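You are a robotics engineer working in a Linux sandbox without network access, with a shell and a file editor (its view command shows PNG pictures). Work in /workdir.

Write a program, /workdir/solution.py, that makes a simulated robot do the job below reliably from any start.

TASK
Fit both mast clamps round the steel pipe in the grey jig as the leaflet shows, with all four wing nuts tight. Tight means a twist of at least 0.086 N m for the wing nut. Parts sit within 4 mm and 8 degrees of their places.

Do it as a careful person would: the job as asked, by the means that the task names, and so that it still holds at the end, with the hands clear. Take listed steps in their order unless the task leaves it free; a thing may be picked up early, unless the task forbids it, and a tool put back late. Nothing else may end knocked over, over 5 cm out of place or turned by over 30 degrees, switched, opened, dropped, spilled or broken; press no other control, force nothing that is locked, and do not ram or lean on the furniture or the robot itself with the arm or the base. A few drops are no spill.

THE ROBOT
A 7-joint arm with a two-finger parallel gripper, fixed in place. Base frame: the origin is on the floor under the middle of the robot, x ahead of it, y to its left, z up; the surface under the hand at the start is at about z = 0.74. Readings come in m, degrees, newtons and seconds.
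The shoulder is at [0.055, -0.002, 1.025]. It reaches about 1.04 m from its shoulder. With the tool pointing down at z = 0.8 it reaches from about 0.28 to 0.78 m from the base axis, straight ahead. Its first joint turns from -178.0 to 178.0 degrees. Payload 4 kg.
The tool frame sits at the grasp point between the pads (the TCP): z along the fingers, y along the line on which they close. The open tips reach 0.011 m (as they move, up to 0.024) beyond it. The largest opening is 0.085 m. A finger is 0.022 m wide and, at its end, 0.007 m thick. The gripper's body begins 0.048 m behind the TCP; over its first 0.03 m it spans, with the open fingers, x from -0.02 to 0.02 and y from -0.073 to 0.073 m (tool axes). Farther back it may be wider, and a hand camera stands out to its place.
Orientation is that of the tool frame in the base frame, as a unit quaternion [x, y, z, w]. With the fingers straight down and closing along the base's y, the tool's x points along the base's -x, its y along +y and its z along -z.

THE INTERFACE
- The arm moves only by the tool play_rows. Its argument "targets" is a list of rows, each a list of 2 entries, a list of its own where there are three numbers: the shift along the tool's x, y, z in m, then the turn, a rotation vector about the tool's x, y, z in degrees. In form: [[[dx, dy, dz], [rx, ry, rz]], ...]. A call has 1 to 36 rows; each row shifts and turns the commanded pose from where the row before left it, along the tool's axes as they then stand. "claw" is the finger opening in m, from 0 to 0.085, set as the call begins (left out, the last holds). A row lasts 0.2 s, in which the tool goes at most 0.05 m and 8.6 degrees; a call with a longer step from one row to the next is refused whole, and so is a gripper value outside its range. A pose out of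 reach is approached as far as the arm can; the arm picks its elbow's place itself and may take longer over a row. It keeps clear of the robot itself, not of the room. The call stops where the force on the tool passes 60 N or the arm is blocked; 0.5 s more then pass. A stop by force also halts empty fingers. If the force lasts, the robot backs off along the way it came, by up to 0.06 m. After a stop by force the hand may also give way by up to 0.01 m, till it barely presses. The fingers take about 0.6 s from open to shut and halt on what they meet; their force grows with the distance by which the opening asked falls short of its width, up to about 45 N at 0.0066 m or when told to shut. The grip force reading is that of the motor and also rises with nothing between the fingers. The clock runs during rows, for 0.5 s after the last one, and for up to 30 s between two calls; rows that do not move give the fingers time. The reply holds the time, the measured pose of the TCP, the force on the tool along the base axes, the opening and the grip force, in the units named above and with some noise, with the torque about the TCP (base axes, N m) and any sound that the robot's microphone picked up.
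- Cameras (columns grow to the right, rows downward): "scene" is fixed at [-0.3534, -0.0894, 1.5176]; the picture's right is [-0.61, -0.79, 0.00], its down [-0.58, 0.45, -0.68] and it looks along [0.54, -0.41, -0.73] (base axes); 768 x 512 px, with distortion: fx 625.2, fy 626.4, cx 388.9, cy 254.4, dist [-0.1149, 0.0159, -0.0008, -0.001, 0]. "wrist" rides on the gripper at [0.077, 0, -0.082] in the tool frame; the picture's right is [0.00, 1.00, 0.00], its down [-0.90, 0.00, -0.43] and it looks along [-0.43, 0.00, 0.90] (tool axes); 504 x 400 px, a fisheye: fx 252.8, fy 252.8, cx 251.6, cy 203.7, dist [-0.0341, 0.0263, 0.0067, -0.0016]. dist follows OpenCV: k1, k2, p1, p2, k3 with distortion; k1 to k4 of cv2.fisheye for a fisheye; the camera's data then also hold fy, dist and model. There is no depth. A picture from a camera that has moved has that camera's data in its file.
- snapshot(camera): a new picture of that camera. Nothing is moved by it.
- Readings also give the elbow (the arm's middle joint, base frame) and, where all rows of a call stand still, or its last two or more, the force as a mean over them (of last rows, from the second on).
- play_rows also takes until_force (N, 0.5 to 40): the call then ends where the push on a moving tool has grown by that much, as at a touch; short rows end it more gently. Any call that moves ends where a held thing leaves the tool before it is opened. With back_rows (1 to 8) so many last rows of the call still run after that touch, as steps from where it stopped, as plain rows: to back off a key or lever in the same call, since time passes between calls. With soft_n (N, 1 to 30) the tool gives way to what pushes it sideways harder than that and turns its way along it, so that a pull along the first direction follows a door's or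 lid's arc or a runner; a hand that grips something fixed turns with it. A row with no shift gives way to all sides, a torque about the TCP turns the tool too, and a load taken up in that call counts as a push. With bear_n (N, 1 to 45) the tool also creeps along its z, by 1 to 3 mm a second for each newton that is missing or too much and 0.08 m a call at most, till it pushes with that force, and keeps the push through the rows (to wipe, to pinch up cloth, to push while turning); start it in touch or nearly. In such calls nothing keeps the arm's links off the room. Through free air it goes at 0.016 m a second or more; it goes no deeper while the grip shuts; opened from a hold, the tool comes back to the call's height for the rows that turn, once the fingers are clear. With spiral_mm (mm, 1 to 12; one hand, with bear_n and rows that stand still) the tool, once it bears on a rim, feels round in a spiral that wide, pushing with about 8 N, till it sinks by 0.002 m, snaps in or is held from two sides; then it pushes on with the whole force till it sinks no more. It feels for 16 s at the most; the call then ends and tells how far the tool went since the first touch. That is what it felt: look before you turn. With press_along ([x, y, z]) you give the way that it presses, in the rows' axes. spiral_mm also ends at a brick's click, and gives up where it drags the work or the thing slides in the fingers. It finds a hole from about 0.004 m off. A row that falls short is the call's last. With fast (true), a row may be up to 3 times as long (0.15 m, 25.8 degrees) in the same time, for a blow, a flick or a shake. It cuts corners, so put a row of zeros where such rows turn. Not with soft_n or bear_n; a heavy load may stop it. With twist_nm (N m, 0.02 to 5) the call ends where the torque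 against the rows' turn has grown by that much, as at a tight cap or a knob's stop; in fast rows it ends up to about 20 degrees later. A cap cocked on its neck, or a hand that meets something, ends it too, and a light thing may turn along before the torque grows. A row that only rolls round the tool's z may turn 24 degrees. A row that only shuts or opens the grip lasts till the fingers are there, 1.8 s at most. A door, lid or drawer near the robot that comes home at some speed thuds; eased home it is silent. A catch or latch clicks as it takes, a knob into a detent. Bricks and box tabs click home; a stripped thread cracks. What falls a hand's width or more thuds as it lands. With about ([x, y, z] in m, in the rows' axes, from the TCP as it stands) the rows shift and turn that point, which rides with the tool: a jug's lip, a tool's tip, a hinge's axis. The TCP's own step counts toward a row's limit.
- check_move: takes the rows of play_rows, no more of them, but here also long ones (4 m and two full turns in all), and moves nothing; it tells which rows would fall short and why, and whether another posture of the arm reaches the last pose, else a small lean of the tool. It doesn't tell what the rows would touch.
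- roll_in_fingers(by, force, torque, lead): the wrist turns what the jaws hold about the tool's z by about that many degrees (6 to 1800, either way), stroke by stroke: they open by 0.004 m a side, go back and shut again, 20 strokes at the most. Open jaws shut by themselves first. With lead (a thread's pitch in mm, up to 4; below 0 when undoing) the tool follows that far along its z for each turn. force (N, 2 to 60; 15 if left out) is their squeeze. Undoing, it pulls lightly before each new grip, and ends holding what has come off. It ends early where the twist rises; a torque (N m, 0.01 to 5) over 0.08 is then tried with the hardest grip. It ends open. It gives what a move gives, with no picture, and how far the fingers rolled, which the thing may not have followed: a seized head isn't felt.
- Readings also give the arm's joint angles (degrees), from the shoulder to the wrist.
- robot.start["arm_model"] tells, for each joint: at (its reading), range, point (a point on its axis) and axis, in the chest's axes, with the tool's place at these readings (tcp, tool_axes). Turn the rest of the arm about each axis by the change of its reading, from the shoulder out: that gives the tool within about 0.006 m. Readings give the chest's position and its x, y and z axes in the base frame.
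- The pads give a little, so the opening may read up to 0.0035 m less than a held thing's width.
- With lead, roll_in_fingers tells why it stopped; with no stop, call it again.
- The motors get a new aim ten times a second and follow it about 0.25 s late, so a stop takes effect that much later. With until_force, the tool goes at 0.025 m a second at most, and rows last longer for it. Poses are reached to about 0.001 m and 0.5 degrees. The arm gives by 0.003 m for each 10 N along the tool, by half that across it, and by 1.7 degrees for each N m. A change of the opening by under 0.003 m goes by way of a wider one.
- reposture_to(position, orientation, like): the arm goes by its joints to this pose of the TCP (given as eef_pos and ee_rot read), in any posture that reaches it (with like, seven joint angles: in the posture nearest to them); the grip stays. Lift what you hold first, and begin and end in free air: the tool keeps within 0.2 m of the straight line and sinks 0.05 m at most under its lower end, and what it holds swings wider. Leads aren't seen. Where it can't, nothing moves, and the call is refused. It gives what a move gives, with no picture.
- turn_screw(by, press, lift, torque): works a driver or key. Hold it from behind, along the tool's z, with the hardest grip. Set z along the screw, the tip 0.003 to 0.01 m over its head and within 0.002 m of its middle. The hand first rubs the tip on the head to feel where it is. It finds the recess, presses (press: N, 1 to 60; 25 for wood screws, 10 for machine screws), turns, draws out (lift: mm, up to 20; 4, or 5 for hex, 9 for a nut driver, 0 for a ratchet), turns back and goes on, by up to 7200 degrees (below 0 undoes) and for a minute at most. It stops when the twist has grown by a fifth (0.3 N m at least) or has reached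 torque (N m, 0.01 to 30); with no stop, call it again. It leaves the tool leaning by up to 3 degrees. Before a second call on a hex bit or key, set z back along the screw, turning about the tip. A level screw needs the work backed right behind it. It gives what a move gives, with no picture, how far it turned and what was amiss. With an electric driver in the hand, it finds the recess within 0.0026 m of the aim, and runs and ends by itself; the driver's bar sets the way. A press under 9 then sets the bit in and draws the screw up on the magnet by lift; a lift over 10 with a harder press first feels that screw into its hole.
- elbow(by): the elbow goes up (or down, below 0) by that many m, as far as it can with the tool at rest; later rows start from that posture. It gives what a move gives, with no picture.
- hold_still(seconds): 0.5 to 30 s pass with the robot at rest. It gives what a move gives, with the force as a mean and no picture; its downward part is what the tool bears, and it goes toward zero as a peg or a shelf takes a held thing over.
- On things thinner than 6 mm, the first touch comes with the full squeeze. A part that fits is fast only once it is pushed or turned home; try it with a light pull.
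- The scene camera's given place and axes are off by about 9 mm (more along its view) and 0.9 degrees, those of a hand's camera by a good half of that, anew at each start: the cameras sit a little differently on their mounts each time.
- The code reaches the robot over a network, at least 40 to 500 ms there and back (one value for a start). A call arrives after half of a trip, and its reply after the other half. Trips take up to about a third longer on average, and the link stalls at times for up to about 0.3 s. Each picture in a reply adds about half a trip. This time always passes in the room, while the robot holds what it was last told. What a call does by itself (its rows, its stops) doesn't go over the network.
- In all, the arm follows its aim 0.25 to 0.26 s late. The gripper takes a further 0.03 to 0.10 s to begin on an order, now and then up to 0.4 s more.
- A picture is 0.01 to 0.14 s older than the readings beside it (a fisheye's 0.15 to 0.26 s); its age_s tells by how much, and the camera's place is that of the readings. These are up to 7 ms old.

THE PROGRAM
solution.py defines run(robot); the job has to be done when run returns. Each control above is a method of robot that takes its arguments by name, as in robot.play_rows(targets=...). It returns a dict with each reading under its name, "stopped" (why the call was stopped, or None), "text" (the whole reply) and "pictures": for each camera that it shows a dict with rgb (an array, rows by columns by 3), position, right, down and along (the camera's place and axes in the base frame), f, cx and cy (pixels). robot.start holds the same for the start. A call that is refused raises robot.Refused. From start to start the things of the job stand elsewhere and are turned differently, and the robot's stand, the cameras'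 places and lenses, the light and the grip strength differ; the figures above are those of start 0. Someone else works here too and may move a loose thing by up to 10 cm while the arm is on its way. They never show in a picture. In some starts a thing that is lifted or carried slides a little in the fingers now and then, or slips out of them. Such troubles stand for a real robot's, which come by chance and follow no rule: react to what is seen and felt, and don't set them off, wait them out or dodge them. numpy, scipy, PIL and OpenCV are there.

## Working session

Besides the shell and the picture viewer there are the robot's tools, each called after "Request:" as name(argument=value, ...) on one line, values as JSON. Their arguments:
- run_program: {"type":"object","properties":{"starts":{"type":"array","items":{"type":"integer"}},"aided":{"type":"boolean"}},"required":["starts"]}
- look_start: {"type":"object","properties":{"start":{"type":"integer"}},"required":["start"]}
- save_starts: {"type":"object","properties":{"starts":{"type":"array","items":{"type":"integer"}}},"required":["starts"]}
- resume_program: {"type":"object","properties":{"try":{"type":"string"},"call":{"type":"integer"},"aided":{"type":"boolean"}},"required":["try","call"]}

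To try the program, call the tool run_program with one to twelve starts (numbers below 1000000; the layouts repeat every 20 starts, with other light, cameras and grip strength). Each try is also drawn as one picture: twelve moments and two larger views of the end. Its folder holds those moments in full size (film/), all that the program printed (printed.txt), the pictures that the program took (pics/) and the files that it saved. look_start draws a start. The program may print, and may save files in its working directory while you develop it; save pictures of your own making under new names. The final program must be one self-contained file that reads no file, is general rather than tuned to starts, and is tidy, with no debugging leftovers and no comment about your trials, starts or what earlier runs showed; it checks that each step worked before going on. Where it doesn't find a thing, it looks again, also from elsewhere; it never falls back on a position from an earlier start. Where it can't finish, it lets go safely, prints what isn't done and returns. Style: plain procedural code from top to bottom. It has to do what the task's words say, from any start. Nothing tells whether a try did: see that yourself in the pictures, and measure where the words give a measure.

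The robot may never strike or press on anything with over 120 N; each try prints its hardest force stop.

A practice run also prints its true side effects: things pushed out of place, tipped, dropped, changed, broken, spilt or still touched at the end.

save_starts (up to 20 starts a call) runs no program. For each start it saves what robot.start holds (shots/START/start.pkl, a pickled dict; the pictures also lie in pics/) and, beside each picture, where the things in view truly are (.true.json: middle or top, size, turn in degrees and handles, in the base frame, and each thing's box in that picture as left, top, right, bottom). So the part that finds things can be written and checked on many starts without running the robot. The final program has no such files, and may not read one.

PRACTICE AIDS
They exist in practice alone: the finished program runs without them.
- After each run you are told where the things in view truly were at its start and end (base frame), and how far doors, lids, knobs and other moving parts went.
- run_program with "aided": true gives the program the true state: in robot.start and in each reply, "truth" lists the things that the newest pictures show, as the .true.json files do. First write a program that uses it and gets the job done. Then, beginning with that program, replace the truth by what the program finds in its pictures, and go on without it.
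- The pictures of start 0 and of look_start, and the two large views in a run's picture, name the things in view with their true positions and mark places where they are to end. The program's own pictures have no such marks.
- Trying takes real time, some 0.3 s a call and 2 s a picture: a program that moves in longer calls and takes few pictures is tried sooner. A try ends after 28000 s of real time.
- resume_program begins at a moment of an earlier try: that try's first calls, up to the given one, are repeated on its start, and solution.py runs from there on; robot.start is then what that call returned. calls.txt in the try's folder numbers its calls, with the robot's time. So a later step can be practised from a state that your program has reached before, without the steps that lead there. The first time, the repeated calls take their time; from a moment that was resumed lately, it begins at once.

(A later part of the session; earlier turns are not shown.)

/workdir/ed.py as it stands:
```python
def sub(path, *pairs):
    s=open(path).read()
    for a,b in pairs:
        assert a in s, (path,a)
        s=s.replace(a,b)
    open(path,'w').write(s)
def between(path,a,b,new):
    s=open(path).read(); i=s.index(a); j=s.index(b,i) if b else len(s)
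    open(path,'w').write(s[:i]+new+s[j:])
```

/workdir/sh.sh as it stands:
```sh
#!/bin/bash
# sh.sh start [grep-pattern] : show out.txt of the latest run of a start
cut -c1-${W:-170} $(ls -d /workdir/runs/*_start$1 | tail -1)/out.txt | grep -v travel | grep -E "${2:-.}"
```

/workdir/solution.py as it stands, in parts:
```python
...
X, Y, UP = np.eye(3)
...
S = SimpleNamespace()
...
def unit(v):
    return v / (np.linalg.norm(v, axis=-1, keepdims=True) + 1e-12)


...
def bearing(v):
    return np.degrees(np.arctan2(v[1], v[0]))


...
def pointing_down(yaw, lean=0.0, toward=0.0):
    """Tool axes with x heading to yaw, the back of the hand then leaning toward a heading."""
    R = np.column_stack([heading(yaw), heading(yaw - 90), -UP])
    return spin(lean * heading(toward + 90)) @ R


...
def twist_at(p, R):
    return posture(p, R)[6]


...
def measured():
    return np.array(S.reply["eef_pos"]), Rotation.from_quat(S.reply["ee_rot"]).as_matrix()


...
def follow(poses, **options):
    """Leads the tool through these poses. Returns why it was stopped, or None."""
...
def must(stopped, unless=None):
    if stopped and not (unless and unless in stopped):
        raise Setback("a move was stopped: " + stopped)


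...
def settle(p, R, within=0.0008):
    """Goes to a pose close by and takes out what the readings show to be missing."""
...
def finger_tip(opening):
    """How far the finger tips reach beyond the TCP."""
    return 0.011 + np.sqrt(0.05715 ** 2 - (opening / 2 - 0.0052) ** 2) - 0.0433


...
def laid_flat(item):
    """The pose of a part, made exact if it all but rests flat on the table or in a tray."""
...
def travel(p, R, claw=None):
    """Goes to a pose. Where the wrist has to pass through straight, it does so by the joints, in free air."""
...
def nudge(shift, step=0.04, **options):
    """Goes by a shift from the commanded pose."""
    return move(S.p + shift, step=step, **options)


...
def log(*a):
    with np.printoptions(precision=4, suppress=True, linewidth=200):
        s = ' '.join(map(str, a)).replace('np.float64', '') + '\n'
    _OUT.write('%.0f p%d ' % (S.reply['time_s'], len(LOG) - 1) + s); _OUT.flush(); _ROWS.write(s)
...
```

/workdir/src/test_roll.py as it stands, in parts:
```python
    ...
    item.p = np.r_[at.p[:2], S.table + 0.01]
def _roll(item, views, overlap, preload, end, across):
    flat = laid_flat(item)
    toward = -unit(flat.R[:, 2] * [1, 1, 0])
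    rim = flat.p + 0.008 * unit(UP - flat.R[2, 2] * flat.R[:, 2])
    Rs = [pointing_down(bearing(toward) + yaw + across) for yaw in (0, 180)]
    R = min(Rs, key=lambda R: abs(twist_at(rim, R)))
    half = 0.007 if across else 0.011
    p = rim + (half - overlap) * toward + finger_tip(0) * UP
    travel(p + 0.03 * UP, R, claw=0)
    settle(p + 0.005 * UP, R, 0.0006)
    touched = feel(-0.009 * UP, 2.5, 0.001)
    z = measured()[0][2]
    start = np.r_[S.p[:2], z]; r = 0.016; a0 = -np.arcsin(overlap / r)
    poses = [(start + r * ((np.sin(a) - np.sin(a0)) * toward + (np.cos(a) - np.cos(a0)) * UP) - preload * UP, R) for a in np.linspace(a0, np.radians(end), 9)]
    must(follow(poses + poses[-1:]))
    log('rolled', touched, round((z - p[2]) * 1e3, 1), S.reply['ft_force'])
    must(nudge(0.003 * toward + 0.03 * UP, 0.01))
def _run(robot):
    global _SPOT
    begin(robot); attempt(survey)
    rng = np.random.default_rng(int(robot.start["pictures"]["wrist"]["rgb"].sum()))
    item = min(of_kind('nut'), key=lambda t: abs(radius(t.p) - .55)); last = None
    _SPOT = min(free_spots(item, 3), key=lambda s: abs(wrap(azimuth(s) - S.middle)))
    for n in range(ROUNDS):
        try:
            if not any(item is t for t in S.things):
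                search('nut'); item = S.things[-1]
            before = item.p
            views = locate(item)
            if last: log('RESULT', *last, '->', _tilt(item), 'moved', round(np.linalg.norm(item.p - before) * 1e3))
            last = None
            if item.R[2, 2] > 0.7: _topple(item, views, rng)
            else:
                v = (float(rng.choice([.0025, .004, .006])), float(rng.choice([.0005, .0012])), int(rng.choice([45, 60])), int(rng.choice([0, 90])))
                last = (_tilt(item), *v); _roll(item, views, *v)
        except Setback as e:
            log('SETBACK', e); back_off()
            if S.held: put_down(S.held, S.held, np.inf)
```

```bash
cd /workdir; cat src/g_hand.py src/h_job.py
```

```text
# ---------------------------------------------------------------- taking and putting

def nudge(shift, step=0.04, **options):
    """Goes by a shift from the commanded pose."""
    return move(S.p + shift, step=step, **options)


def feel(shift, force, step=0.004):
    """Goes slowly by a shift, till something pushes back. Tells whether it did."""
    start, axes = S.p, S.R
    stopped = nudge(shift, step, until_force=force)
    must(stopped, "as much as was asked")
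    if stopped:
        S.p, S.R = start + unit(shift) * ((S.p - start) @ unit(shift)), axes
    return bool(stopped)


def carried(item):
    """The pose of a held part, as the hand stands now."""
    p, R = measured()
    return thing(item.kind, p + R @ item.in_hand.p, R @ item.in_hand.R)


def hand_for(item, goal):
    """The pose of the tool that brings a held part to a goal."""
    R = goal.R @ item.in_hand.R.T
    return goal.p - R @ item.in_hand.p, R


def gripped(hold):
    """Whether the fingers stand as wide as they should in this grip."""
    least = hold.width - 0.0035 if hold.shut else 0.0012
    return least < S.reply["opening"] < hold.width + 0.0035


def slid(item, view):
    """Where a view shows a held part to be. It is likeliest to have slid down or turned between the pads."""
    before = carried(item)
    x, y, z = view.tool.T
    pads = view.tcp + (finger_tip(view.opening) - 0.005) * z
    down = unit(y[2] * y - UP)
    aside = np.cross(y, down)
    pairs = np.array(list(product(np.arange(-0.002, 0.0101, 0.001), np.arange(-0.008, 0.0081, 0.001))))
    shifts, odds = pairs @ [down, aside], np.abs(pairs) @ [4, 12]
    trials = []
    for pitch in range(-30, 31, 3):
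        trial = thing(item.kind, pads + spin(pitch * y) @ (before.p - pads), spin(pitch * y) @ before.R)
        scores = agreement([view], trial, shifts, 2.0) - odds - 0.003 * abs(pitch)
        trial.p, trial.score = trial.p + shifts[scores.argmax()], scores.max()
        trials.append(trial)
    none = np.zeros(3)
    freedom = np.array([np.r_[0.0007 * down, none], np.r_[0.0003 * aside, none], np.r_[0.0002 * y, none],
                        np.r_[np.radians(1) * np.cross(y, before.p - pads), y]])
    trials = [max(trials, key=lambda t: t.score), before]
    return max((fit_edges([view], trial, freedom, (3, 2, 1.5)) for trial in trials), key=lambda t: t.score)


def check_hold(item):
    """Makes sure that a part is still in the hand, and notes how it has slid there. Returns a view past it."""
    view = look()
    if not gripped(item.hold):
        raise Setback(f"the {item.kind} has slipped out of the hand")
    if item.hold.shut:
        whole = mask_hand(SimpleNamespace(**vars(view)))
        best, before = slid(item, whole), carried(item)
        before.score = agreement([whole], before)[0]
        log("hold", item.kind, view.opening, round(before.score, 2), round(best.score, 2), ((best.p - before.p) @ view.tool * 1e3).round(1),
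            (turn_between(before.R, best.R) @ before.R.T @ view.tool).round(1), versus(before))
        if best.score < 0.25:
            raise Setback(f"the {item.kind} is not in the hand as it should be")
        if best.score > before.score + (0.18 if item.kind == "nut" else 0.13):
            item.in_hand = thing(item.kind, (best.p - view.tcp) @ view.tool, view.tool.T @ best.R)
    return view


def grasp(item, hold, views):
    """Shuts the fingers on a part that these views show."""
    p, R = tool_pose(laid_flat(item), hold)
    travel(p - 0.045 * R[:, 2], R, claw=max(hold.opening, 0.05))
    view, score = look(), item.score
    fit_edges(views + [view], item, loose(0.002, 0.001, 3, 1))
    log("before grip", item.kind, round(item.score, 2), round(agreement([view], item)[0], 2), versus(item))
    if agreement([view], item)[0] < 0.55 * score:
        raise Setback(f"the {item.kind} has moved")
    flat = laid_flat(item)
    p, R = tool_pose(flat, hold)
    gap = p[2] + finger_tip(hold.width) * R[2, 2] - 0.011 * abs(R[2, 0]) - ground(item.p[None])[0]
    if 0 < gap < 0.0015:  # a thin part that lies flat is only caught by fingers that brush what it lies on
        p = p - (gap + 0.0003) * UP
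    item.snags.append(hold)
    must(rest(2, claw=hold.opening))
    settle(p - 0.022 * R[:, 2], R, 0.0012)
    if feel(0.021 * R[:, 2], 4):
        raise Setback(f"the fingers met something beside the {item.kind}")
    settle(p, R, 0.001)
    must(rest(3, claw=hold.shut))
    if not gripped(hold):
        raise Setback(f"the fingers missed the {item.kind}")
    item.snags, item.rank = item.snags[:-1] if hold.shut else [], -1
    item.hold, item.in_hand, S.held = hold, thing(item.kind, (flat.p - p) @ R, R.T @ flat.R), item


def release(item):
    """Opens the fingers and draws the hand back."""
    at = carried(item)
    item.p, item.R, S.held = at.p, at.R, None
    must(rest(3, claw=item.hold.opening))
    must(nudge(-0.03 * S.R[:, 2], 0.012))


def lower(p, R, height, force):
    """Lowers the tool to a pose from a height, till something touches. Returns how far above the pose that is."""
    settle(p + height * UP, R)
    feel(-(height + 0.003) * UP, force)
    log("lowered", round((measured()[0][2] - p[2]) * 1e3, 1), S.reply["ft_force"])
    return measured()[0][2] - p[2]


def put_down(item, pose, slack):
    """Sets a held part down on the table or a tray, where it may touch by slack too early."""
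    p, R = tool_pose(pose, item.hold)
    travel(drawn_in(p + 0.04 * UP, R), R)
    if lower(p, R, 0.03, 3) > slack:
        raise Setback(f"something is in the way of the {item.kind}")
    release(item)


def back_off():
    """Gets the hand out into free air after a setback, with nothing in it that it has not lifted."""
    item = S.held
    if item and S.reply["opening"] < item.hold.shut + 0.0012:
        item.p, item.place, S.held = np.r_[carried(item).p[:2], item.p[2]], None, None
    elif item and item.place:
        S.held = None
    if not S.held:
        rest(3, claw=min(0.085, S.reply["opening"] + 0.012))
        nudge(-0.025 * S.R[:, 2], 0.012)
    move(drawn_in(S.p + 0.03 * UP, S.R), step=0.015)


# ---------------------------------------------------------------- U-bolts, pipe and saddles

# For each kind: the height over its place at which it is clear of the assembly, the height from which it is
# felt down, the push that means a touch, and how far short of its place it may stop.
INSERTS = {"bolt": (0.08, 0.05, 6, 0.003), "pipe": (0.09, 0.07, 8, 0.005), "saddle": (0.05, 0.016, 6, 0.003)}
# Where to try, in the jig's axes, when a part does not go in.
OFFSETS = 0.0013 * np.array([0 * X, Y, -Y, X, -X])


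def fetch(kind, station):
    """Lifts a loose part in a grip that it can be fitted with, putting it down and taking it anew if need be.
    Returns it, the number of the goal that suits the grip, and a view past it."""
    for _ in range(5):
        search(kind)
        loose_parts = [item for item in of_kind(kind) if not item.place]
        if not loose_parts:
            raise Setback(f"a {kind} was not found")
        item = min(loose_parts, key=lambda item: item.rank + radius(item.p))
        item.rank += 0.3
        views = locate(item)
        goals = [] if kind == "nut" else goals_for(kind, station)
        hold, pose, final = choose(item, goals)
        log("chosen", kind, round(hold.width, 4), hold.shut > 0, final, posture(*tool_pose(item, hold)).round())
        grasp(item, hold, views)
        must(move(drawn_in(S.p + 0.035 * UP, S.R), step=0.015))
        view = check_hold(item)
        if final:
            return item, next((index for index, goal in enumerate(goals) if goal is pose), None), view
        put_down(item, pose, 0.008 if hold.shut else 0.02)
    raise Setback(f"there is no good grip on the {kind}")


def watch_jig(item, p, R, view):
    """Carries a part to near a pose, where the jig shows past it as far as can be, and finds the jig anew."""
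    options = []
    for shift in [0 * X] + [0.06 * heading(a) for a in range(0, 360, 45)]:
        at = drawn_in(p + shift, R)
        moved = SimpleNamespace(lens=view.lens, tcp=at, axes=R @ view.tool.T @ view.axes)
        shown = pick_pixels(view.free, outline(moved, S.jig, EDGES["jig"])[1], cv2.INTER_NEAREST).mean()
        free = reachable(at, R) and clearance([(at, R)], S.reply["opening"]) > 0.01
        options.append((min(shown, 0.7) - 3 * np.linalg.norm(shift) + free, at))
    travel(max(options, key=lambda option: option[0])[1], R)
    follow_jig([check_hold(item)], 0.05)


def insert(kind, station):
    """Fetches a part and lowers it into its place in the jig."""
    clear, start, force, slack = INSERTS[kind]
    item, variant, view = fetch(kind, station)
    p, R = hand_for(item, goals_for(kind, station)[variant])
    watch_jig(item, p + clear * UP, R, view)
    goal = goals_for(kind, station)[variant]
    p, R = hand_for(item, goal)
    travel(drawn_in(p + clear * UP, R), R)
    if kind != "pipe":
        check_hold(item)
    p, R = hand_for(item, goal)
    if not reachable(p, R) or room(p, R, item.hold.width, surroundings(item)) < -0.002:
        raise Setback(f"the {kind} has turned too far in the hand")
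    for offset in OFFSETS:
        if lower(p + S.jig.R @ offset, R, start, force) < slack:
            item.place = (kind, station)
            release(item)
            return item
        must(move(np.r_[S.p[:2], p[2] + start], step=0.01))
    raise Setback(f"the {kind} does not go into its place")


def require(item, well):
    """Counts a part as loose again unless it sits well."""
    if not well:
        item.place, item.rank = None, -2
        raise Setback(f"the {item.kind} does not sit right")


def fit_bolt(station):
    bolt = fitted("bolt", station) or insert("bolt", station)
    goal = min(goals_for("bolt", station), key=lambda goal: np.linalg.norm(goal.R - bolt.R))
    bolt.p, bolt.R = goal.p, goal.R
    measure_legs(inspect(bolt, 0.15), bolt, 0.02)
    require(bolt, bolt.score > 0.33)


def pipe_offset(pipe):
    """How far the pipe lies off the jig's middle, in the jig's axes, and the views that show it."""
    views = inspect(pipe, 0.2)
    seen = sharpen(views, pipe)
    pipe.p, pipe.R, pipe.score = seen.p, seen.R, seen.score
    offset = (pipe.p - S.jig.p - PIPE_AXIS * UP) @ S.jig.R
    log("pipe", (offset * 1e3).round(1), round(pipe.score, 2), versus(pipe))
    return offset, views


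def fit_pipe():
    """Lays the pipe into the U-bolts, and shifts it till it is in the middle."""
    pipe = fitted("pipe", 0) or insert("pipe", 0)
    for tolerance in (0.0016, 0.002, 0.0025, 0.003):
        offset, views = pipe_offset(pipe)
        require(pipe, pipe.score > 0.35 and np.linalg.norm(offset[1:]) < 0.004 and abs(offset[0]) < 0.03)
        if abs(offset[0]) < tolerance:
            return
        hold = choose(pipe, [pipe])[0]
        grasp(pipe, hold, views)
        p, R = measured()
        must(nudge(0.005 * UP))
        lower(p - offset[0] * S.jig.R[:, 0], R, 0.005, 8)
        release(pipe)
    raise Setback("the pipe does not stay in the middle")


def check_saddle(station, distance):
    """Makes sure that a saddle sits on its U-bolt, and finds the tips of the legs in its holes."""
    saddle, bolt = fitted("saddle", station), fitted("bolt", station)
    views = inspect(bolt, distance)
    fit_edges(views, saddle, loose(0.002, 0.002, 2, 3))
    offset = saddle.p - goals_for("saddle", station)[0].p
    log("saddle", (offset @ S.jig.R * 1e3).round(1), (saddle.R[:, 2] @ S.jig.R).round(3), round(saddle.score, 2), versus(saddle))
    return views, saddle.score > 0.45 and np.linalg.norm(offset) < 0.004 and saddle.R[2, 2] > np.cos(np.radians(7))


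def fit_saddle(station):
    if not fitted("saddle", station):
        bolt = fitted("bolt", station)
        measure_legs(inspect(bolt, 0.14), bolt, 0.02)
        insert("saddle", station)
    require(fitted("saddle", station), check_saddle(station, 0.15)[1])


# ---------------------------------------------------------------- wing nuts

PITCH, NUT_START = 0.00125, SADDLE_TOP + 0.0064
# The fingers turn a nut by its wings, as a fork this wide and with this much slack, and go back wide open.
FORK, SLACK, WIDE = 0.019, 36, 0.048
SNUG, TIGHT = 0.06, 0.17


def upright_at(tip, twist):
    """Tool axes for working on a leg: straight down, or leaning as little as the reach allows."""
    for lean in range(12):
        R = with_twist(tip, pointing_down(0, lean, azimuth(tip) + 180), twist)
        if reachable(tip + 0.035 * UP, R):
            break
    return with_twist(tip + 0.02 * UP, R, twist)


def leg_tip(station, side):
    bolt = fitted("bolt", station)
    return bolt.p + side * LEG_Y * np.sign(bolt.R[:, 1] @ S.jig.R[:, 1]) * bolt.R[:, 1]


def takes_thread(nut, tip, R):
    """Presses a held nut lightly on a leg's tip and turns it. Tells whether it then holds against a pull."""
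    foot = nut.in_hand.p
    settle(tip + 0.005 * UP - R @ foot, R)
    free = mean_force()
    feel(-0.011 * UP, 3, 0.001)
    log("touch", ((carried(nut).p - tip) @ S.jig.R * 1e3).round(1), S.reply["ft_force"])
    must(nudge(-0.0008 * UP))
    roll(290, 0.001, foot, twist_nm=0.15)
    if not gripped(nut.hold):
        raise Setback("the wing nut has slipped out of the hand")
    log("turned", S.reply["stopped"], ((carried(nut).p - tip) @ S.jig.R * 1e3).round(1), S.reply["ft_force"], S.reply["torque"])
    down = np.r_[S.p[:2], measured()[0][2]]
    must(move(down + 0.0028 * UP))
    pull = (free - mean_force())[2]
    log("pull", round(pull, 1), ((carried(nut).p - tip) @ S.jig.R * 1e3).round(1))
    if pull > 1.5:
        must(move(down))
        return True
    must(nudge(0.004 * UP))
    must(roll(twist_at(S.p, S.R) - twist_at(S.p, R), 0, foot))
    return False


def start_nut(station, side):
    """Fetches a wing nut and starts it on a leg. The open hand stays round it."""
    measure_legs(check_saddle(station, 0.13)[0], fitted("bolt", station), 0.008)
    nut = fetch("nut", station)[0]
    for _ in range(3):
        tip = leg_tip(station, side)
        R = upright_at(tip, 150)
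        travel(drawn_in(tip + 0.03 * UP - R @ nut.in_hand.p, R), R)
        follow_jig([check_hold(nut)], 0.08)
        if np.linalg.norm(carried(nut).p - leg_tip(station, side) - 0.03 * UP) < 0.012:
            break
    if nut.in_hand.R[2, 2] > -np.cos(np.radians(12)):
        raise Setback("the wing nut has turned too far in the hand")
    source = nut.p, nut.R
    nut.place = ("nut", station, side)
    nut.p = np.r_[leg_tip(station, side)[:2], S.table + NUT_START]
    for offset in OFFSETS:
        if takes_thread(nut, leg_tip(station, side) + S.jig.R @ offset, R):
            at, S.held = carried(nut), None
            nut.p, nut.R = np.r_[at.p[:2], nut.p[2]], spin(bearing(at.R[:, 0]) * UP)
            must(rest(3, claw=WIDE))
            return nut
    nut.p, nut.R, nut.place = *source, None
    raise Setback("the wing nut does not take the thread")


def fork_pose(nut):
    """The pose in which the fingers, loosely round a nut, just meet its wings; from there it can be turned furthest."""
    R = upright_at(nut.p, 0)
    behind = wrap(bearing(nut.R[:, 0]) - SLACK - bearing(R[:, 0]) - 45, 180) + 45
    R = R @ spin(-behind * UP)
    return nut.p + 0.007 * UP - finger_tip(FORK) * R[:, 2], R


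def reach_nut(nut):
    """Brings the open hand round a nut that is on its leg."""
    for _ in range(3):
        p, R = fork_pose(nut)
        travel(p - 0.04 * R[:, 2], R, claw=WIDE)
        follow_jig([look()], 0.08)
        p, R = fork_pose(nut)
        if np.linalg.norm(p - 0.04 * R[:, 2] - S.p) < 0.01:
            break
    settle(p - 0.018 * R[:, 2], R)
    if feel(0.018 * R[:, 2], 4):
        raise Setback("the fingers met something beside the wing nut")


def stroke(nut, torque, step):
    """Turns a nut by its wings, by half a turn at most. Tells whether the twist rose by this torque."""
    p, R = fork_pose(nut)
    must(roll(twist_at(S.p, S.R) - twist_at(p, R), claw=WIDE, before=2))
    settle(p, R, 0.001)
    degrees = min(180, twist_at(p, R) + 150)
    stopped = roll(degrees, degrees / 360 * PITCH, claw=FORK, before=3, twist_nm=torque, step=step)
    tight = "the torque grew" in (stopped or "")
    if not tight:
        must(stopped, "left the tool")
    turned = (bearing(R[:, 0]) - bearing(measured()[1][:, 0]) + 30) % 360 - 30
    nut.R = spin(-turned * UP) @ nut.R
    nut.p = np.r_[nut.p[:2], max(nut.p[2] - turned / 360 * PITCH, S.table + SADDLE_TOP - 0.002)]
    log("stroke", round(turned), bool(stopped), S.reply["torque"], S.reply["ft_force"], S.reply["opening"], round((nut.p[2] - S.table) * 1e3, 1))
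    return tight


def leave_nut():
    must(roll(-12), "left the tool")
    must(rest(2, claw=WIDE))
    must(nudge(-0.03 * S.R[:, 2], 0.015))


def gap_under(nut):
    """How far a nut is from the saddle, going by the turns that it has made."""
    return nut.p[2] - S.table - SADDLE_TOP


def fit_nut(station, side):
    """Runs a nut down: the first of a clamp nearly to the saddle, the second till both are snug."""
    nut = fitted("nut", station, side)
    if nut:
        reach_nut(nut)
    else:
        nut = start_nut(station, side)
    paired = fitted("nut", station, -side)
    for _ in range(20):
        if gap_under(nut) < (-0.0015 if paired else 0.0006) or stroke(nut, SNUG, 22.5) and gap_under(nut) < 0.002:
            return leave_nut()
    raise Setback("the wing nut does not run down")


def tighten_nut(station, side):
    if not fitted("nut", station, side):
        fit_nut(station, side)
    nut = fitted("nut", station, side)
    reach_nut(nut)
    tight = any(stroke(nut, TIGHT, 8) for _ in range(12))
    leave_nut()
    require(nut, tight)


# ---------------------------------------------------------------- the job

def check_assembly():
    if not all(check_saddle(station, 0.17)[1] for station in (1, -1)):
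        raise Setback("a saddle does not show in its place")
    if np.linalg.norm(pipe_offset(fitted("pipe", 0))[0]) > 0.004:
        raise Setback("the pipe is off the middle")


def withdraw():
    overview([np.clip(wrap(azimuth(S.p) - S.middle), -20, 20)])


def attempt(step, *arguments):
    """Does a step. After a setback it puts back what it holds, and tries again."""
    for _ in range(TRIES):
        try:
            log("##", step.__name__, arguments)
            if S.held:
                put_down(S.held, S.held, np.inf)
            step(*arguments)
            return True
        except (Setback, S.robot.Refused) as setback:
            print("Setback:", setback)
            log("SETBACK", setback)
            back_off()
    return False


def let_go():
    """Lowers what is still in the hand till it touches, and leaves it there."""
    if S.held:
        nudge((S.table - S.p[2]) * UP, 0.004, until_force=3)
        S.held = None
        back_off()


def begin(robot):
    S.robot, S.reply, S.held, S.calibrated, S.table = robot, robot.start, None, False, 0.74
    S.things, S.cloth = [], np.zeros((0, 4))
    S.p, S.R = measured()
    learn_arm(robot.start)
    view = make_view(robot.start["pictures"]["wrist"], robot.start)
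    S.mount = np.r_[view.axes.T @ view.tool @ CAMERA, 0, 0, 0]
    scene = robot.start["pictures"]["scene"]
    along = np.array(scene["along"])
    S.middle = azimuth(scene["position"] + along * (S.table - scene["position"][2]) / along[2])


def run(robot):
    begin(robot)
    legs = list(product((1, -1), repeat=2))
    steps = [("find the jig and the parts", survey)]
    steps += [("set a U-bolt into the jig", fit_bolt, station) for station in (1, -1)]
    steps += [("lay the pipe into the U-bolts", fit_pipe)]
    steps += [("set a saddle on a U-bolt", fit_saddle, station) for station in (1, -1)]
    steps += [("run a wing nut down", fit_nut, *leg) for leg in legs]
    steps += [("tighten a wing nut", tighten_nut, *leg) for leg in legs]
    steps += [("make sure that a wing nut is still tight", tighten_nut, *leg) for leg in legs]
    steps += [("look the assembly over", check_assembly)]
    steps = steps[:STOP]
    while steps and attempt(*steps[0][1:]):
        steps.pop(0)
    if not attempt(withdraw):
        let_go()
    undone = dict.fromkeys(step[0] for step in steps)
    print("Not done: " + "; ".join(undone) if undone else "Both clamps are fitted and tight.")
```

```bash
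cd /workdir; cat src/dbg.py src/test_drop.py build.py ed.py brief.sh endstate.py nutlog.py
```

```text
import pickle as _pickle, traceback as _tb
_OUT = open('out.txt', 'w'); _ROWS = open('rows.txt', 'w')
LOG = []; TRUTH = [None]
def log(*a):
    with np.printoptions(precision=4, suppress=True, linewidth=200):
        s = ' '.join(map(str, a)).replace('np.float64', '') + '\n'
    _OUT.write('%.0f p%d ' % (S.reply['time_s'], len(LOG) - 1) + s); _OUT.flush(); _ROWS.write(s)
def note(*a):
    r = S.reply; p, R = measured()
    extra = ' | '.join(l for l in r['text'].split('\n') if l.split(':')[0] not in ('time_s','eef_pos','ee_rot','ft_force','torque','opening','finger_force','joint angles','elbow','chest position','chest axes',"joints allow a turn about the tool's z of"))
    with np.printoptions(precision=4, suppress=True, linewidth=200):
        _ROWS.write(' '.join(map(str, ('   ', r['time_s'], *a, r['eef_pos'], 'e', ((p - S.p) * 1e3).round(1), turn_between(S.R, R).round(1), 'F', r['ft_force'], r['torque'], 'op', r['opening'], 'q', np.round(r['joint angles']).astype(int), posture(p, R).round().astype(int), extra))) + '\n'); _ROWS.flush()
def keep(shot):
    TRUTH[0] = shot.get('truth')
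    pic = dict(shot['pictures']['wrist']); pic.pop('rgb')
    LOG.append(dict(pic=pic, r={k: v for k, v in S.reply.items() if k != 'pictures'}, truth=shot.get('truth'), mount=S.mount.copy(), held=S.held and (S.held.kind, S.held.in_hand.p, S.held.in_hand.R),
                    things=[(t.kind, t.p.copy(), t.R.copy(), t.place) for t in getattr(S, 'things', [])]))
def versus(item):
    name = {'nut': 'wing nut', 'saddle': 'pipe saddle', 'bolt': 'u-bolt', 'pipe': 'short steel pipe'}[item.kind]
    c = item.p + item.R @ {'nut': .0095 * UP, 'saddle': -.012 * UP, 'bolt': -.038 * UP, 'pipe': 0 * UP}[item.kind]
    T = [t for t in TRUTH[0] or [] if t['name'] == name]
    if not T: return ''
    t = min(T, key=lambda t: np.linalg.norm(c - t['centre']))
    return 'vs %s tilt %s' % (((c - t['centre']) * 1e3).round(1), t['tilt'])
_run = run
def run(robot):
    try: _run(robot)
    except Exception:
        log(_tb.format_exc()); print(_tb.format_exc()[-400:])
    _pickle.dump(dict(LOG=LOG, S={k: v for k, v in vars(S).items() if k not in ('robot', 'reply')}), open('log.pkl', 'wb'))
def keep_trials(t): S.trials = t

_follow, _grasp, _begin = follow, grasp, begin
_D = SimpleNamespace(at=None)
def begin(robot):
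    _begin(robot)
    _D.rng = np.random.default_rng(int(robot.start["pictures"]["wrist"]["rgb"].sum()))
    _D.left = dict(bolt=0, pipe=0, saddle=0, nut=3); _D.done = []
    kind = _D.rng.choice(KINDS); _D.left[kind] = 2
def grasp(item, hold, views):
    _grasp(item, hold, views); _D.at = None
    if _D.left[item.kind] > 0 and not item.place and not any(item is t for t in _D.done) and hold.final:
        _D.at = S.reply['time_s'] + _D.rng.uniform(4, 15)
def follow(poses, **options):
    item = S.held
    if item and not item.place and _D.at is not None and not options and len(poses) > 3 and S.reply['time_s'] + 0.2 * len(poses) > _D.at:
        k = int(np.clip((_D.at - S.reply['time_s']) / 0.2, 0, len(poses) - 2))
        _D.at = None; _D.left[item.kind] -= 1; _D.done.append(item)
        stopped = _follow(poses[:k])
        if stopped: return stopped
        at = carried(item)
        _follow(poses[k:k + 2], claw=min(0.085, item.hold.width + 0.014)); _follow([(S.p, S.R)] * 2); _follow([(S.p, S.R)] * 4, claw=item.hold.shut)
        log('DROPPED', item.kind, 'jig frame', ((middle(at) - S.jig.p) @ S.jig.R * 1e3).round())
        return 'the held thing left the tool'
    return _follow(poses, **options)
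import glob,sys,re
src=''.join(open(f).read() for f in sorted(glob.glob('/workdir/src/[a-z]_*.py')))
stop=sys.argv[1] if len(sys.argv)>1 else '99'
open('/workdir/solution.py','w').write(src+open('/workdir/src/dbg.py').read()+'\nSTOP=%s\nTRIES=%s\n'%(stop,sys.argv[2] if len(sys.argv)>2 else 2))
compile(open('/workdir/solution.py').read(),'s','exec')
def sub(path, *pairs):
    s=open(path).read()
    for a,b in pairs:
        assert a in s, (path,a)
        s=s.replace(a,b)
    open(path,'w').write(s)
def between(path,a,b,new):
    s=open(path).read(); i=s.index(a); j=s.index(b,i) if b else len(s)
    open(path,'w').write(s[:i]+new+s[j:])
W=200 ./sh.sh $1 'located|chosen|SETB|DROP|hold|lowered|Error' | cut -d' ' -f2- | sed -E 's/^(p[0-9]+) located .*\] ([0-9.]+) \[.*tilt/\1 loc \2 T/; s/^p[0-9]+ hold [a-z]+ ([0-9.]+) ([0-9.]+) ([0-9.]+).*tilt/hold \1 \2 \3 T/; s/^p[0-9]+ chosen [a-z]+ ([0-9.]{1,6})[0-9]* ([-0-9.]+) (.)[a-z]+ (tilt [0-9]+)?.*/ch \1 c\2 \3 \4/; s/^p[0-9]+ lowered (.)[a-z]+ ([-0-9.]+).*/low \1 \2/; s/^p[0-9]+ DROPPED/DROP\n/' | tr '\n' ';' | sed 's/;;/\n/g'; echo
import glob,pickle,sys,numpy as np
np.set_printoptions(precision=1,suppress=True,linewidth=200)
for f in sorted(sum([glob.glob(f'runs/{r}_start*/log.pkl') for r in sys.argv[1:]],[])):
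    L=pickle.load(open(f,'rb'))['LOG']; T=L[-1]['truth']
    if not T: continue
    j=[t for t in T if 'jig' in t['name']]
    if not j: continue
    j=j[0]; a=np.radians(j['yaw']); R=np.array([[np.cos(a),-np.sin(a),0],[np.sin(a),np.cos(a),0],[0,0,1]])
    o=f.split('/')[1][4:]; worst=0
    for n,nom in (('steel pipe',(0,0,44)),('u-bolt',(52,0,49.8)),('pipe saddle',(52,0,67)),('wing nut',(52,28.5,88.7))):
        for t in T:
            if n in t['name']:
                d=(np.array(t['centre'])-[*j['centre'][:2],.74])@R*1e3; d=d-np.array(nom)*[np.sign(d[0]),np.sign(d[1]),1]
                o+=' %s%s'%(n.split()[-1][0],d if n!='u-bolt' else '')+('t%d'%t['tilt'] if n in('u-bolt','pipe saddle') else ''); worst=max(worst,np.linalg.norm(d))
    print(o.replace('  ',' ').replace('[ ','['),'WORST %.1f'%worst)
import glob,re,sys
for f in sorted(sum([glob.glob(f'runs/{r}_start*/rows.txt') for r in sys.argv[1:]],[])):
    L=open(f).read().split('\n'); o=''; tilt=None; on=False; want=False
    for i,l in enumerate(L):
        if l.startswith('located nut'): tilt=int(l.split('tilt')[1]); vs=l.split('vs ')[1].split(' tilt')[0]; ez=re.findall(r'\[([^]]*)\]',l)[1].split()[2]
        if l.startswith('chosen'):
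            on=l.split()[1]=='nut' and (tilt>20)
            if on: w=l.split(); o+='\n   T%d(z%s) %s w%.0f%s'%(tilt,ez,re.sub(' +',' ',vs),float(w[2])*1e3,'' if w[3]=='True' else 'm'); want=True
            elif l.split()[1]=='nut' and o and not o.endswith('UP'): o+=' UP'
        if on:
            m=re.match(r"\s+[\d.]+ rows 3 \{'claw': ([\d.]+)\} \[.*?, ([\d.]+)\] e (\[.*?\]).* F (\[.*?\]) \[.* op ([-\d.]+) q \[(.*?)\]",l)
            if m and want: q=list(map(int,m[6].split())); o+=' z%.1f Fz%s op%.1f pitch%d'%((float(m[2])-.74)*1e3,m[4].split(',')[2][:-1],float(m[5])*1e3,180-q[1]-q[3]-q[5]); want=False
            if l.startswith('SETBACK'): o+=' '+('LOST' if 'left' in l else l[12:32]); on=False
            if l.startswith('lowered'): o+=' low'+l.split()[1]
    if o: print(f.split('/')[1][4:],o)
```

```bash
cd /workdir; PYTHONPATH=. python - <<'E'
from ed import *
between('src/test_roll.py','def _roll','def _run','''def _roll(item, views, overlap, force, speed, across):
    flat = laid_flat(item)
    toward = -unit(flat.R[:, 2] * [1, 1, 0])
    rim = flat.p + 0.008 * unit(UP - flat.R[2, 2] * flat.R[:, 2])
    Rs = [pointing_down(bearing(toward) + yaw + across) for yaw in (0, 180)]
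    R = min(Rs, key=lambda R: abs(twist_at(rim, R)))
    half = 0.007 if across else 0.011
    p = rim + (half - overlap) * toward + finger_tip(0) * UP
    travel(p + 0.02 * UP, R, claw=0)
    settle(p, R, 0.0006)
    length = 0.014 if flat.R[2, 2] > -0.3 else 0.012
    n = int(length / speed)
    trace = []
    follow([(S.p, S.R)] * 5, bear_n=force); trace.append(((measured()[0] - p) @ np.c_[toward, UP] * 1e3).round(1).tolist() + [S.reply['ft_force'][2]])
    st = follow([(S.p + (i + 1) * speed * toward, S.R) for i in range(n)], bear_n=force); trace.append(((measured()[0] - p) @ np.c_[toward, UP] * 1e3).round(1).tolist() + [S.reply['ft_force'][2]])
    S.p = np.r_[S.p[:2], measured()[0][2]]
    log('rolled', st, trace)
    must(nudge(0.004 * toward + 0.001 * UP, 0.002))
    must(nudge(0.03 * UP, 0.01))
''')
sub('src/test_roll.py',("(float(rng.choice([.0025, .004, .006])), float(rng.choice([.0005, .0012])), int(rng.choice([45, 60])), int(rng.choice([0, 90])))","(float(rng.choice([.003, .005])), float(rng.choice([1.5, 3])), float(rng.choice([.0005, .001])), int(rng.choice([0, 90])))"))
E
python build.py 99 8; cat src/test_roll.py >> solution.py; echo ROUNDS=18 >> solution.py
```

```text
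(no output)
```

Request:
run_program(starts=[93,96,99], aided=true)

```text
start 93: the program ran to its end; ended at 740 s after 330 calls; force stops 0; side effects: none; picture: runs/029_start93/film.png
truly, at the start (base frame, m): grey clamp jig middle [0.531, 0.1, 0.773], turned -163.0 degrees; short steel pipe middle [0.671, 0.427, 0.77], turned -89.0 degrees; u-bolt middle [0.57, 0.477, 0.758], turned -179.0 degrees; pipe saddle middle [0.623, -0.121, 0.756], turned -10.0 degrees; u-bolt middle [0.572, 0.373, 0.758], turned -179.0 degrees; pipe saddle middle [0.438, -0.138, 0.752], turned 2.0 degrees; wing nut middle [0.72, 0.22, 0.75], turned -89.0 degrees; wing nut middle [0.724, -0.206, 0.75], turned 33.0 degrees; wing nut middle [0.637, -0.216, 0.754], turned 61.0 degrees; wing nut middle [0.463, -0.039, 0.75], turned -104.0 degrees
truly, at the end (base frame, m): grey clamp jig middle [0.531, 0.1, 0.773], turned -163.0 degrees; short steel pipe middle [0.671, 0.427, 0.77], turned -89.0 degrees; u-bolt middle [0.57, 0.477, 0.758], turned -179.0 degrees; pipe saddle middle [0.623, -0.12, 0.756], turned -10.0 degrees; u-bolt middle [0.572, 0.373, 0.758], turned -179.0 degrees; pipe saddle middle [0.438, -0.138, 0.752], turned 2.0 degrees; wing nut middle [0.72, 0.22, 0.75], turned -89.0 degrees; wing nut middle [0.724, -0.206, 0.75], turned 33.0 degrees; wing nut middle [0.502, -0.338, 0.747], turned 86.0 degrees; wing nut middle [0.463, -0.039, 0.75], turned -104.0 degrees; blue shorts middle [0.732, -0.359, 0.772]; red saddle tray middle [0.608, -0.129, 0.746], turned -90.0 degrees

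start 96: the program ran to its end; ended at 666 s after 365 calls; force stops 0; side effects: none; picture: runs/029_start96/film.png
truly, at the start (base frame, m): grey clamp jig middle [0.466, 0.215, 0.773], turned 113.0 degrees; short steel pipe middle [0.615, 0.463, 0.77], turned -93.0 degrees; u-bolt middle [0.516, 0.519, 0.758], turned 177.0 degrees; pipe saddle middle [0.585, -0.081, 0.756], turned 158.0 degrees; u-bolt middle [0.512, 0.415, 0.758], turned 177.0 degrees; pipe saddle middle [0.402, -0.162, 0.752], turned 27.0 degrees; wing nut middle [0.605, -0.171, 0.754], turned -142.0 degrees; wing nut middle [0.696, -0.029, 0.75], turned 57.0 degrees; wing nut middle [0.646, 0.119, 0.75], turned 82.0 degrees; wing nut middle [0.413, -0.004, 0.75], turned 146.0 degrees; red pipe tray middle [0.56, 0.465, 0.749], turned -93.0 degrees
truly, at the end (base frame, m): grey clamp jig middle [0.466, 0.215, 0.773], turned 113.0 degrees; short steel pipe middle [0.615, 0.463, 0.77], turned -93.0 degrees; u-bolt middle [0.516, 0.519, 0.758], turned 177.0 degrees; pipe saddle middle [0.585, -0.081, 0.756], turned 158.0 degrees; u-bolt middle [0.512, 0.415, 0.758], turned 177.0 degrees; pipe saddle middle [0.402, -0.162, 0.752], turned 27.0 degrees; wing nut middle [0.521, -0.391, 0.747], turned 18.0 degrees; wing nut middle [0.696, -0.029, 0.75], turned 57.0 degrees; wing nut middle [0.646, 0.119, 0.75], turned 82.0 degrees; wing nut middle [0.413, -0.004, 0.75], turned 146.0 degrees; blue shorts middle [0.682, -0.309, 0.772]; red saddle tray middle [0.558, -0.08, 0.746], turned -90.0 degrees

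start 99: the program ran to its end; ended at 754 s after 353 calls; force stops 0; side effects: none; picture: runs/029_start99/film.png
truly, at the start (base frame, m): grey clamp jig middle [0.514, -0.013, 0.773], turned 180.0 degrees; short steel pipe middle [0.662, 0.311, 0.77], turned -85.0 degrees; u-bolt middle [0.557, 0.353, 0.758], turned -175.0 degrees; pipe saddle middle [0.666, -0.185, 0.756], turned -90.0 degrees; u-bolt middle [0.566, 0.25, 0.758], turned -175.0 degrees; pipe saddle middle [0.494, -0.27, 0.752], turned 165.0 degrees; wing nut middle [0.704, 0.046, 0.75], turned 60.0 degrees; wing nut middle [0.593, -0.273, 0.754], turned -133.0 degrees; wing nut middle [0.695, -0.229, 0.754], turned -148.0 degrees; wing nut middle [0.591, -0.387, 0.75], turned 167.0 degrees; red saddle tray middle [0.628, -0.23, 0.746], turned -90.0 degrees
truly, at the end (base frame, m): grey clamp jig middle [0.514, -0.013, 0.773], turned 180.0 degrees; short steel pipe middle [0.662, 0.311, 0.77], turned -85.0 degrees; u-bolt middle [0.557, 0.353, 0.758], turned -175.0 degrees; pipe saddle middle [0.666, -0.185, 0.756], turned -90.0 degrees; u-bolt middle [0.566, 0.25, 0.758], turned -175.0 degrees; pipe saddle middle [0.494, -0.27, 0.752], turned 165.0 degrees; wing nut middle [0.704, 0.046, 0.75], turned 60.0 degrees; wing nut middle [0.552, -0.49, 0.747], turned -107.0 degrees; wing nut middle [0.695, -0.229, 0.754], turned -148.0 degrees; wing nut middle [0.591, -0.387, 0.75], turned 167.0 degrees; blue shorts middle [0.732, -0.459, 0.772]; red saddle tray middle [0.628, -0.23, 0.746], turned -90.0 degrees
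```

```bash
cd /workdir; for s in 93 96 99; do echo == $s; ./sh.sh $s 'RESULT|rolled|SETB|Error' | cut -d' ' -f3- | sed 's/rolled None//; s/RESULT//' | paste -sd' ' | sed 's/moved [0-9]*/&\n/g'; done
```

```text
== 93
SETBACK a move was stopped: stopped in row 14: the held thing left the tool; the commanded pose is now the measured one  [[1.2, -1.6, 3.5], [12.7, -8.5, 3.2]]  123 0.003 3.0 0.001 90 -> 90 moved 7
  [[-0.1, -2.6, 3.8], [13.9, -7.6, 0.3]]  90 0.005 3.0 0.0005 90 -> 0 moved 9
  [[0.2, -1.2, 4.3], [12.2, -8.5, 2.5]]  123 0.003 3.0 0.0005 90 -> 90 moved 7
  [[-0.4, -2.4, 1.5], [13.4, -9.2, -0.6]]  90 0.005 1.5 0.0005 90 -> 123 moved 8
  [[-0.5, -1.3, 2.4], [11.5, -7.5, -0.4]]  123 0.003 1.5 0.001 90 -> 123 moved 1
  [[0.5, -1.3, 2.6], [11.7, -8.1, -0.3]]  123 0.003 1.5 0.001 90 -> 123 moved 0
 rolled fell short [[0.1, -1.5, 1.6], [12.4, -12.2, 0.2]]  123 0.005 1.5 0.0005 90 -> 123 moved 2
  [[0.2, -1.3, 2.2], [12.2, -8.1, 0.4]]  123 0.003 1.5 0.0005 90 -> 90 moved 6
  [[-0.2, -2.7, 1.6], [13.5, -8.9, 0.2]]  90 0.003 1.5 0.001 90 -> 123 moved 7
  [[0.2, -1.6, 3.0], [12.1, -4.9, 2.7]]  123 0.003 1.5 0.0005 0 -> 123 moved 2
  [[-0.2, -1.6, 3.7], [11.8, -8.0, 0.0]]  123 0.003 1.5 0.0005 90 -> 90 moved 9
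  [[-0.4, -2.7, 3.7], [13.5, -4.2, 2.0]]  90 0.005 3.0 0.0005 0 -> 0 moved 9
 rolled fell short [[2.2, -1.5, 4.0], [12.6, -11.9, 0.5]]  123 0.005 3.0 0.001 90 -> 123 moved 1
  [[0.3, -1.4, 1.7], [11.7, -6.2, 0.5]]  123 0.005 1.5 0.001 90 -> 123 moved 2
  [[0.7, -1.6, 2.9], [12.0, -4.4, 4.4]]
== 96
 [[0.2, -2.0, 3.5], [14.0, -5.7, 0.7]]  90 0.005 3.0 0.0005 0 -> 0 moved 7
  [[0.4, -1.2, 2.0], [12.0, -7.4, 0.3]]  123 0.003 1.5 0.001 90 -> 123 moved 1
  [[1.3, -2.8, 3.1], [13.1, -9.5, 0.4]]  123 0.003 3.0 0.0005 90 -> 90 moved 5
  [[0.4, -2.2, 3.1], [14.5, -11.1, 0.0]]  90 0.003 3.0 0.001 90 -> 123 moved 9
  [[-0.3, -1.3, 1.8], [11.5, -4.1, 1.3]]  123 0.003 1.5 0.0005 0 -> 123 moved 1
  [[0.4, -1.4, 2.5], [11.4, -3.7, 3.5]]  123 0.005 3.0 0.001 0 -> 123 moved 1
  [[-0.1, -1.4, 2.8], [11.7, -8.1, 0.3]]  123 0.005 1.5 0.001 90 -> 123 moved 3
  [[1.0, -1.1, 2.4], [12.7, -6.6, 0.1]]  123 0.005 1.5 0.001 90 -> 123 moved 1
  [[-0.1, -1.1, 2.0], [12.2, -6.7, 0.0]]  123 0.005 1.5 0.001 90 -> 123 moved 1
  [[0.5, -1.1, 2.1], [11.7, -4.2, 2.0]]  123 0.005 1.5 0.0005 0 -> 123 moved 1
  [[0.4, -1.1, 3.5], [11.8, -3.9, 2.2]]  123 0.005 3.0 0.0005 90 -> 123 moved 3
  [[-0.4, -1.0, 2.7], [11.6, -3.8, 3.2]]  123 0.005 1.5 0.0005 0 -> 123 moved 1
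  [[0.8, -1.2, 3.1], [12.0, -7.2, 3.3]]  123 0.005 3.0 0.001 90 -> 90 moved 7
  [[0.9, -2.0, 3.4], [15.3, -7.0, 0.0]]
== 99
 [[0.5, -1.7, 2.3], [12.5, -4.9, 1.7]]  123 0.003 1.5 0.001 0 -> 123 moved 1
 rolled fell short [[0.7, -2.0, 3.7], [11.7, -14.5, -0.2]]  123 0.003 3.0 0.001 90 -> 123 moved 1
  [[1.9, -2.1, 3.5], [13.0, -9.0, 2.3]]  123 0.003 3.0 0.0005 90 -> 90 moved 6
  [[0.1, -2.7, 3.3], [14.4, -7.8, 2.5]]  90 0.003 3.0 0.001 90 -> 0 moved 11
  [[0.0, -2.9, 2.7], [12.6, -9.4, 0.8]]  123 0.003 3.0 0.001 90 -> 90 moved 5
  [[0.3, -2.7, 1.4], [14.8, -5.8, -0.2]]  90 0.005 1.5 0.0005 0 -> 123 moved 6
 rolled fell short [[0.1, -1.9, 3.2], [12.0, -12.3, -0.1]]  123 0.005 3.0 0.001 90 -> 123 moved 1
  [[0.2, -1.8, 2.7], [12.6, -9.2, 3.1]]  123 0.003 3.0 0.0005 90 -> 90 moved 4
 rolled fell short [[-0.0, -2.8, 3.3], [12.9, -13.3, 3.6]]  90 0.003 3.0 0.0005 90 -> 0 moved 7
  [[-0.4, -2.0, 2.4], [12.0, -4.0, 2.7]]  123 0.003 3.0 0.0005 0 -> 123 moved 2
  [[-0.6, -1.7, 3.2], [11.1, -4.2, 2.6]]  123 0.005 3.0 0.0005 0 -> 123 moved 1
 rolled fell short [[-0.1, -3.6, -0.3], [12.3, -15.1, -0.6]]  123 0.005 1.5 0.0005 90 -> 123 moved 6
  [[0.2, -1.8, 3.6], [11.1, -4.3, 2.0]]  123 0.003 3.0 0.0005 0 -> 123 moved 1
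  [[-0.1, -1.9, 1.6], [11.5, -5.0, 2.6]]
```

```bash
cd /workdir; grep -c "no way to grip" runs/027_*/out.txt; grep -l "tilt 1[78]" runs/027_*/out.txt; cat dbgv.py; cat v1.py | head -30; cat t27.py
```

```text
runs/027_start70/out.txt:1
runs/027_start71/out.txt:0
runs/027_start72/out.txt:0
runs/027_start73/out.txt:0
runs/027_start74/out.txt:0
runs/027_start75/out.txt:0
runs/027_start76/out.txt:12
runs/027_start77/out.txt:0
runs/027_start78/out.txt:0
runs/027_start80/out.txt:0
runs/027_start81/out.txt:0
runs/027_start82/out.txt:0
runs/027_start72/out.txt
runs/027_start78/out.txt
runs/027_start80/out.txt
from dev import *
import PIL.Image as I
def run_dir(k,n=-1): return sorted(glob.glob(f'/workdir/runs/*_start{k}'))[n]
def opened(k,n=-1):
    d=run_dir(k,n); D=pickle.load(open(d+'/log.pkl','rb')); vars(S).update(D['S']); S.dir=d; S.LOG=D['LOG']; S.files=sorted(glob.glob(d+'/pics/*wrist.png'),key=lambda f:int(os.path.basename(f).split('_')[0])); return D['LOG']
def getv(i):
    l=S.LOG[i]; off=len(S.files)-len(S.LOG); pic=dict(l['pic'],rgb=np.array(I.open(S.files[i+off]).convert('RGB')))
    return mask_hand(make_view(pic,l['r']))
def gett(i):
    l=S.LOG[i]; T=[thing(k,p,R) for k,p,R,f in l['things']]
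    if l['held']:
        k,p,R=l['held']; v=getv(i); T=[thing(k,v.tcp+v.tool@p,v.tool@R)]+T
    return T
from dbgv import *
import sys
k=int(sys.argv[1]); L=opened(k); ims=[]
kind=sys.argv[2]; size=int(sys.argv[3])
for i in map(int,sys.argv[4:]):
    v=getv(i); S.mount=L[i]['mount']
    name={'nut': 'wing nut', 'saddle': 'pipe saddle', 'bolt': 'u-bolt', 'pipe': 'short steel pipe'}[kind]
    T=[t for t in L[i]['truth'] if t['name']==name]
    t=min(T,key=lambda t:np.linalg.norm(project(v,np.array([t['centre']]))[0]-[252,130]))
    x,y=project(v,np.array([t['centre']]))[0].astype(int)
    im=np.pad(v.lens['rgb'],((size,size),(size,size),(0,0)))[y:y+2*size,x:x+2*size]
    ims.append(cv2.resize(im,(400,400),interpolation=cv2.INTER_CUBIC))
rows=[np.hstack((ims[j:j+3]+[ims[0]*0]*3)[:3]) for j in range(0,len(ims),3)]
I.fromarray(np.vstack(rows)).save('pics/v1.png')
from dbgv import *
import time,sys
for k in map(int,sys.argv[1:]):
    rng=np.random.default_rng(k); L=opened(k)
    i=[j for j,l in enumerate(L) if sum(t[3] is not None for t in l['things'])==6 and len(l['things'])>8][2]
    base=[thing(k_,p,R) for k_,p,R,f in L[i]['things']]
    for t,(_,_,_,f) in zip(base,L[i]['things']): t.place=f
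    S.jig=[t for t in base if t.kind=='jig'][0]
    for n in range(10):
        S.things=list(base); li=rng.integers(5); lie=RESTS['nut'][li]
        while 1:
            q=np.array([rng.uniform(-.12,.12),rng.uniform(-.085,.085),0]); sp=S.jig.p+S.jig.R@q; sp[2]=ground(sp[None])[0]
            it=thing('nut',sp-(SOLID['nut']@lie.T)[:,2].min()*UP,spin(rng.uniform(0,360)*UP)@lie)
            pts=surroundings(); pts=pts[pts[:,2]>sp[2]+.001]
            if KDTree(pts[:,:3]).query(body(it))[0].min()>.003 and np.ptp(ground(body(it)))==0 and not(abs(q[1])<.02 and abs(q[0])<.095): break
        S.things.append(it); t0=time.time()
        m=makeshift(it); P=surroundings(it); reg=min(effort(it,h,P) for h in GRIPS['nut'])
        print(k,li,(q*1e3).round()[:2],'regular',reg<99,'makeshift',m and 'w%d t%d'%(m[0].width*1e3,np.degrees(np.arccos(min(1,-tool_pose(it,m[0])[1][2,2])))),'%.1fs'%(time.time()-t0),flush=True)
```

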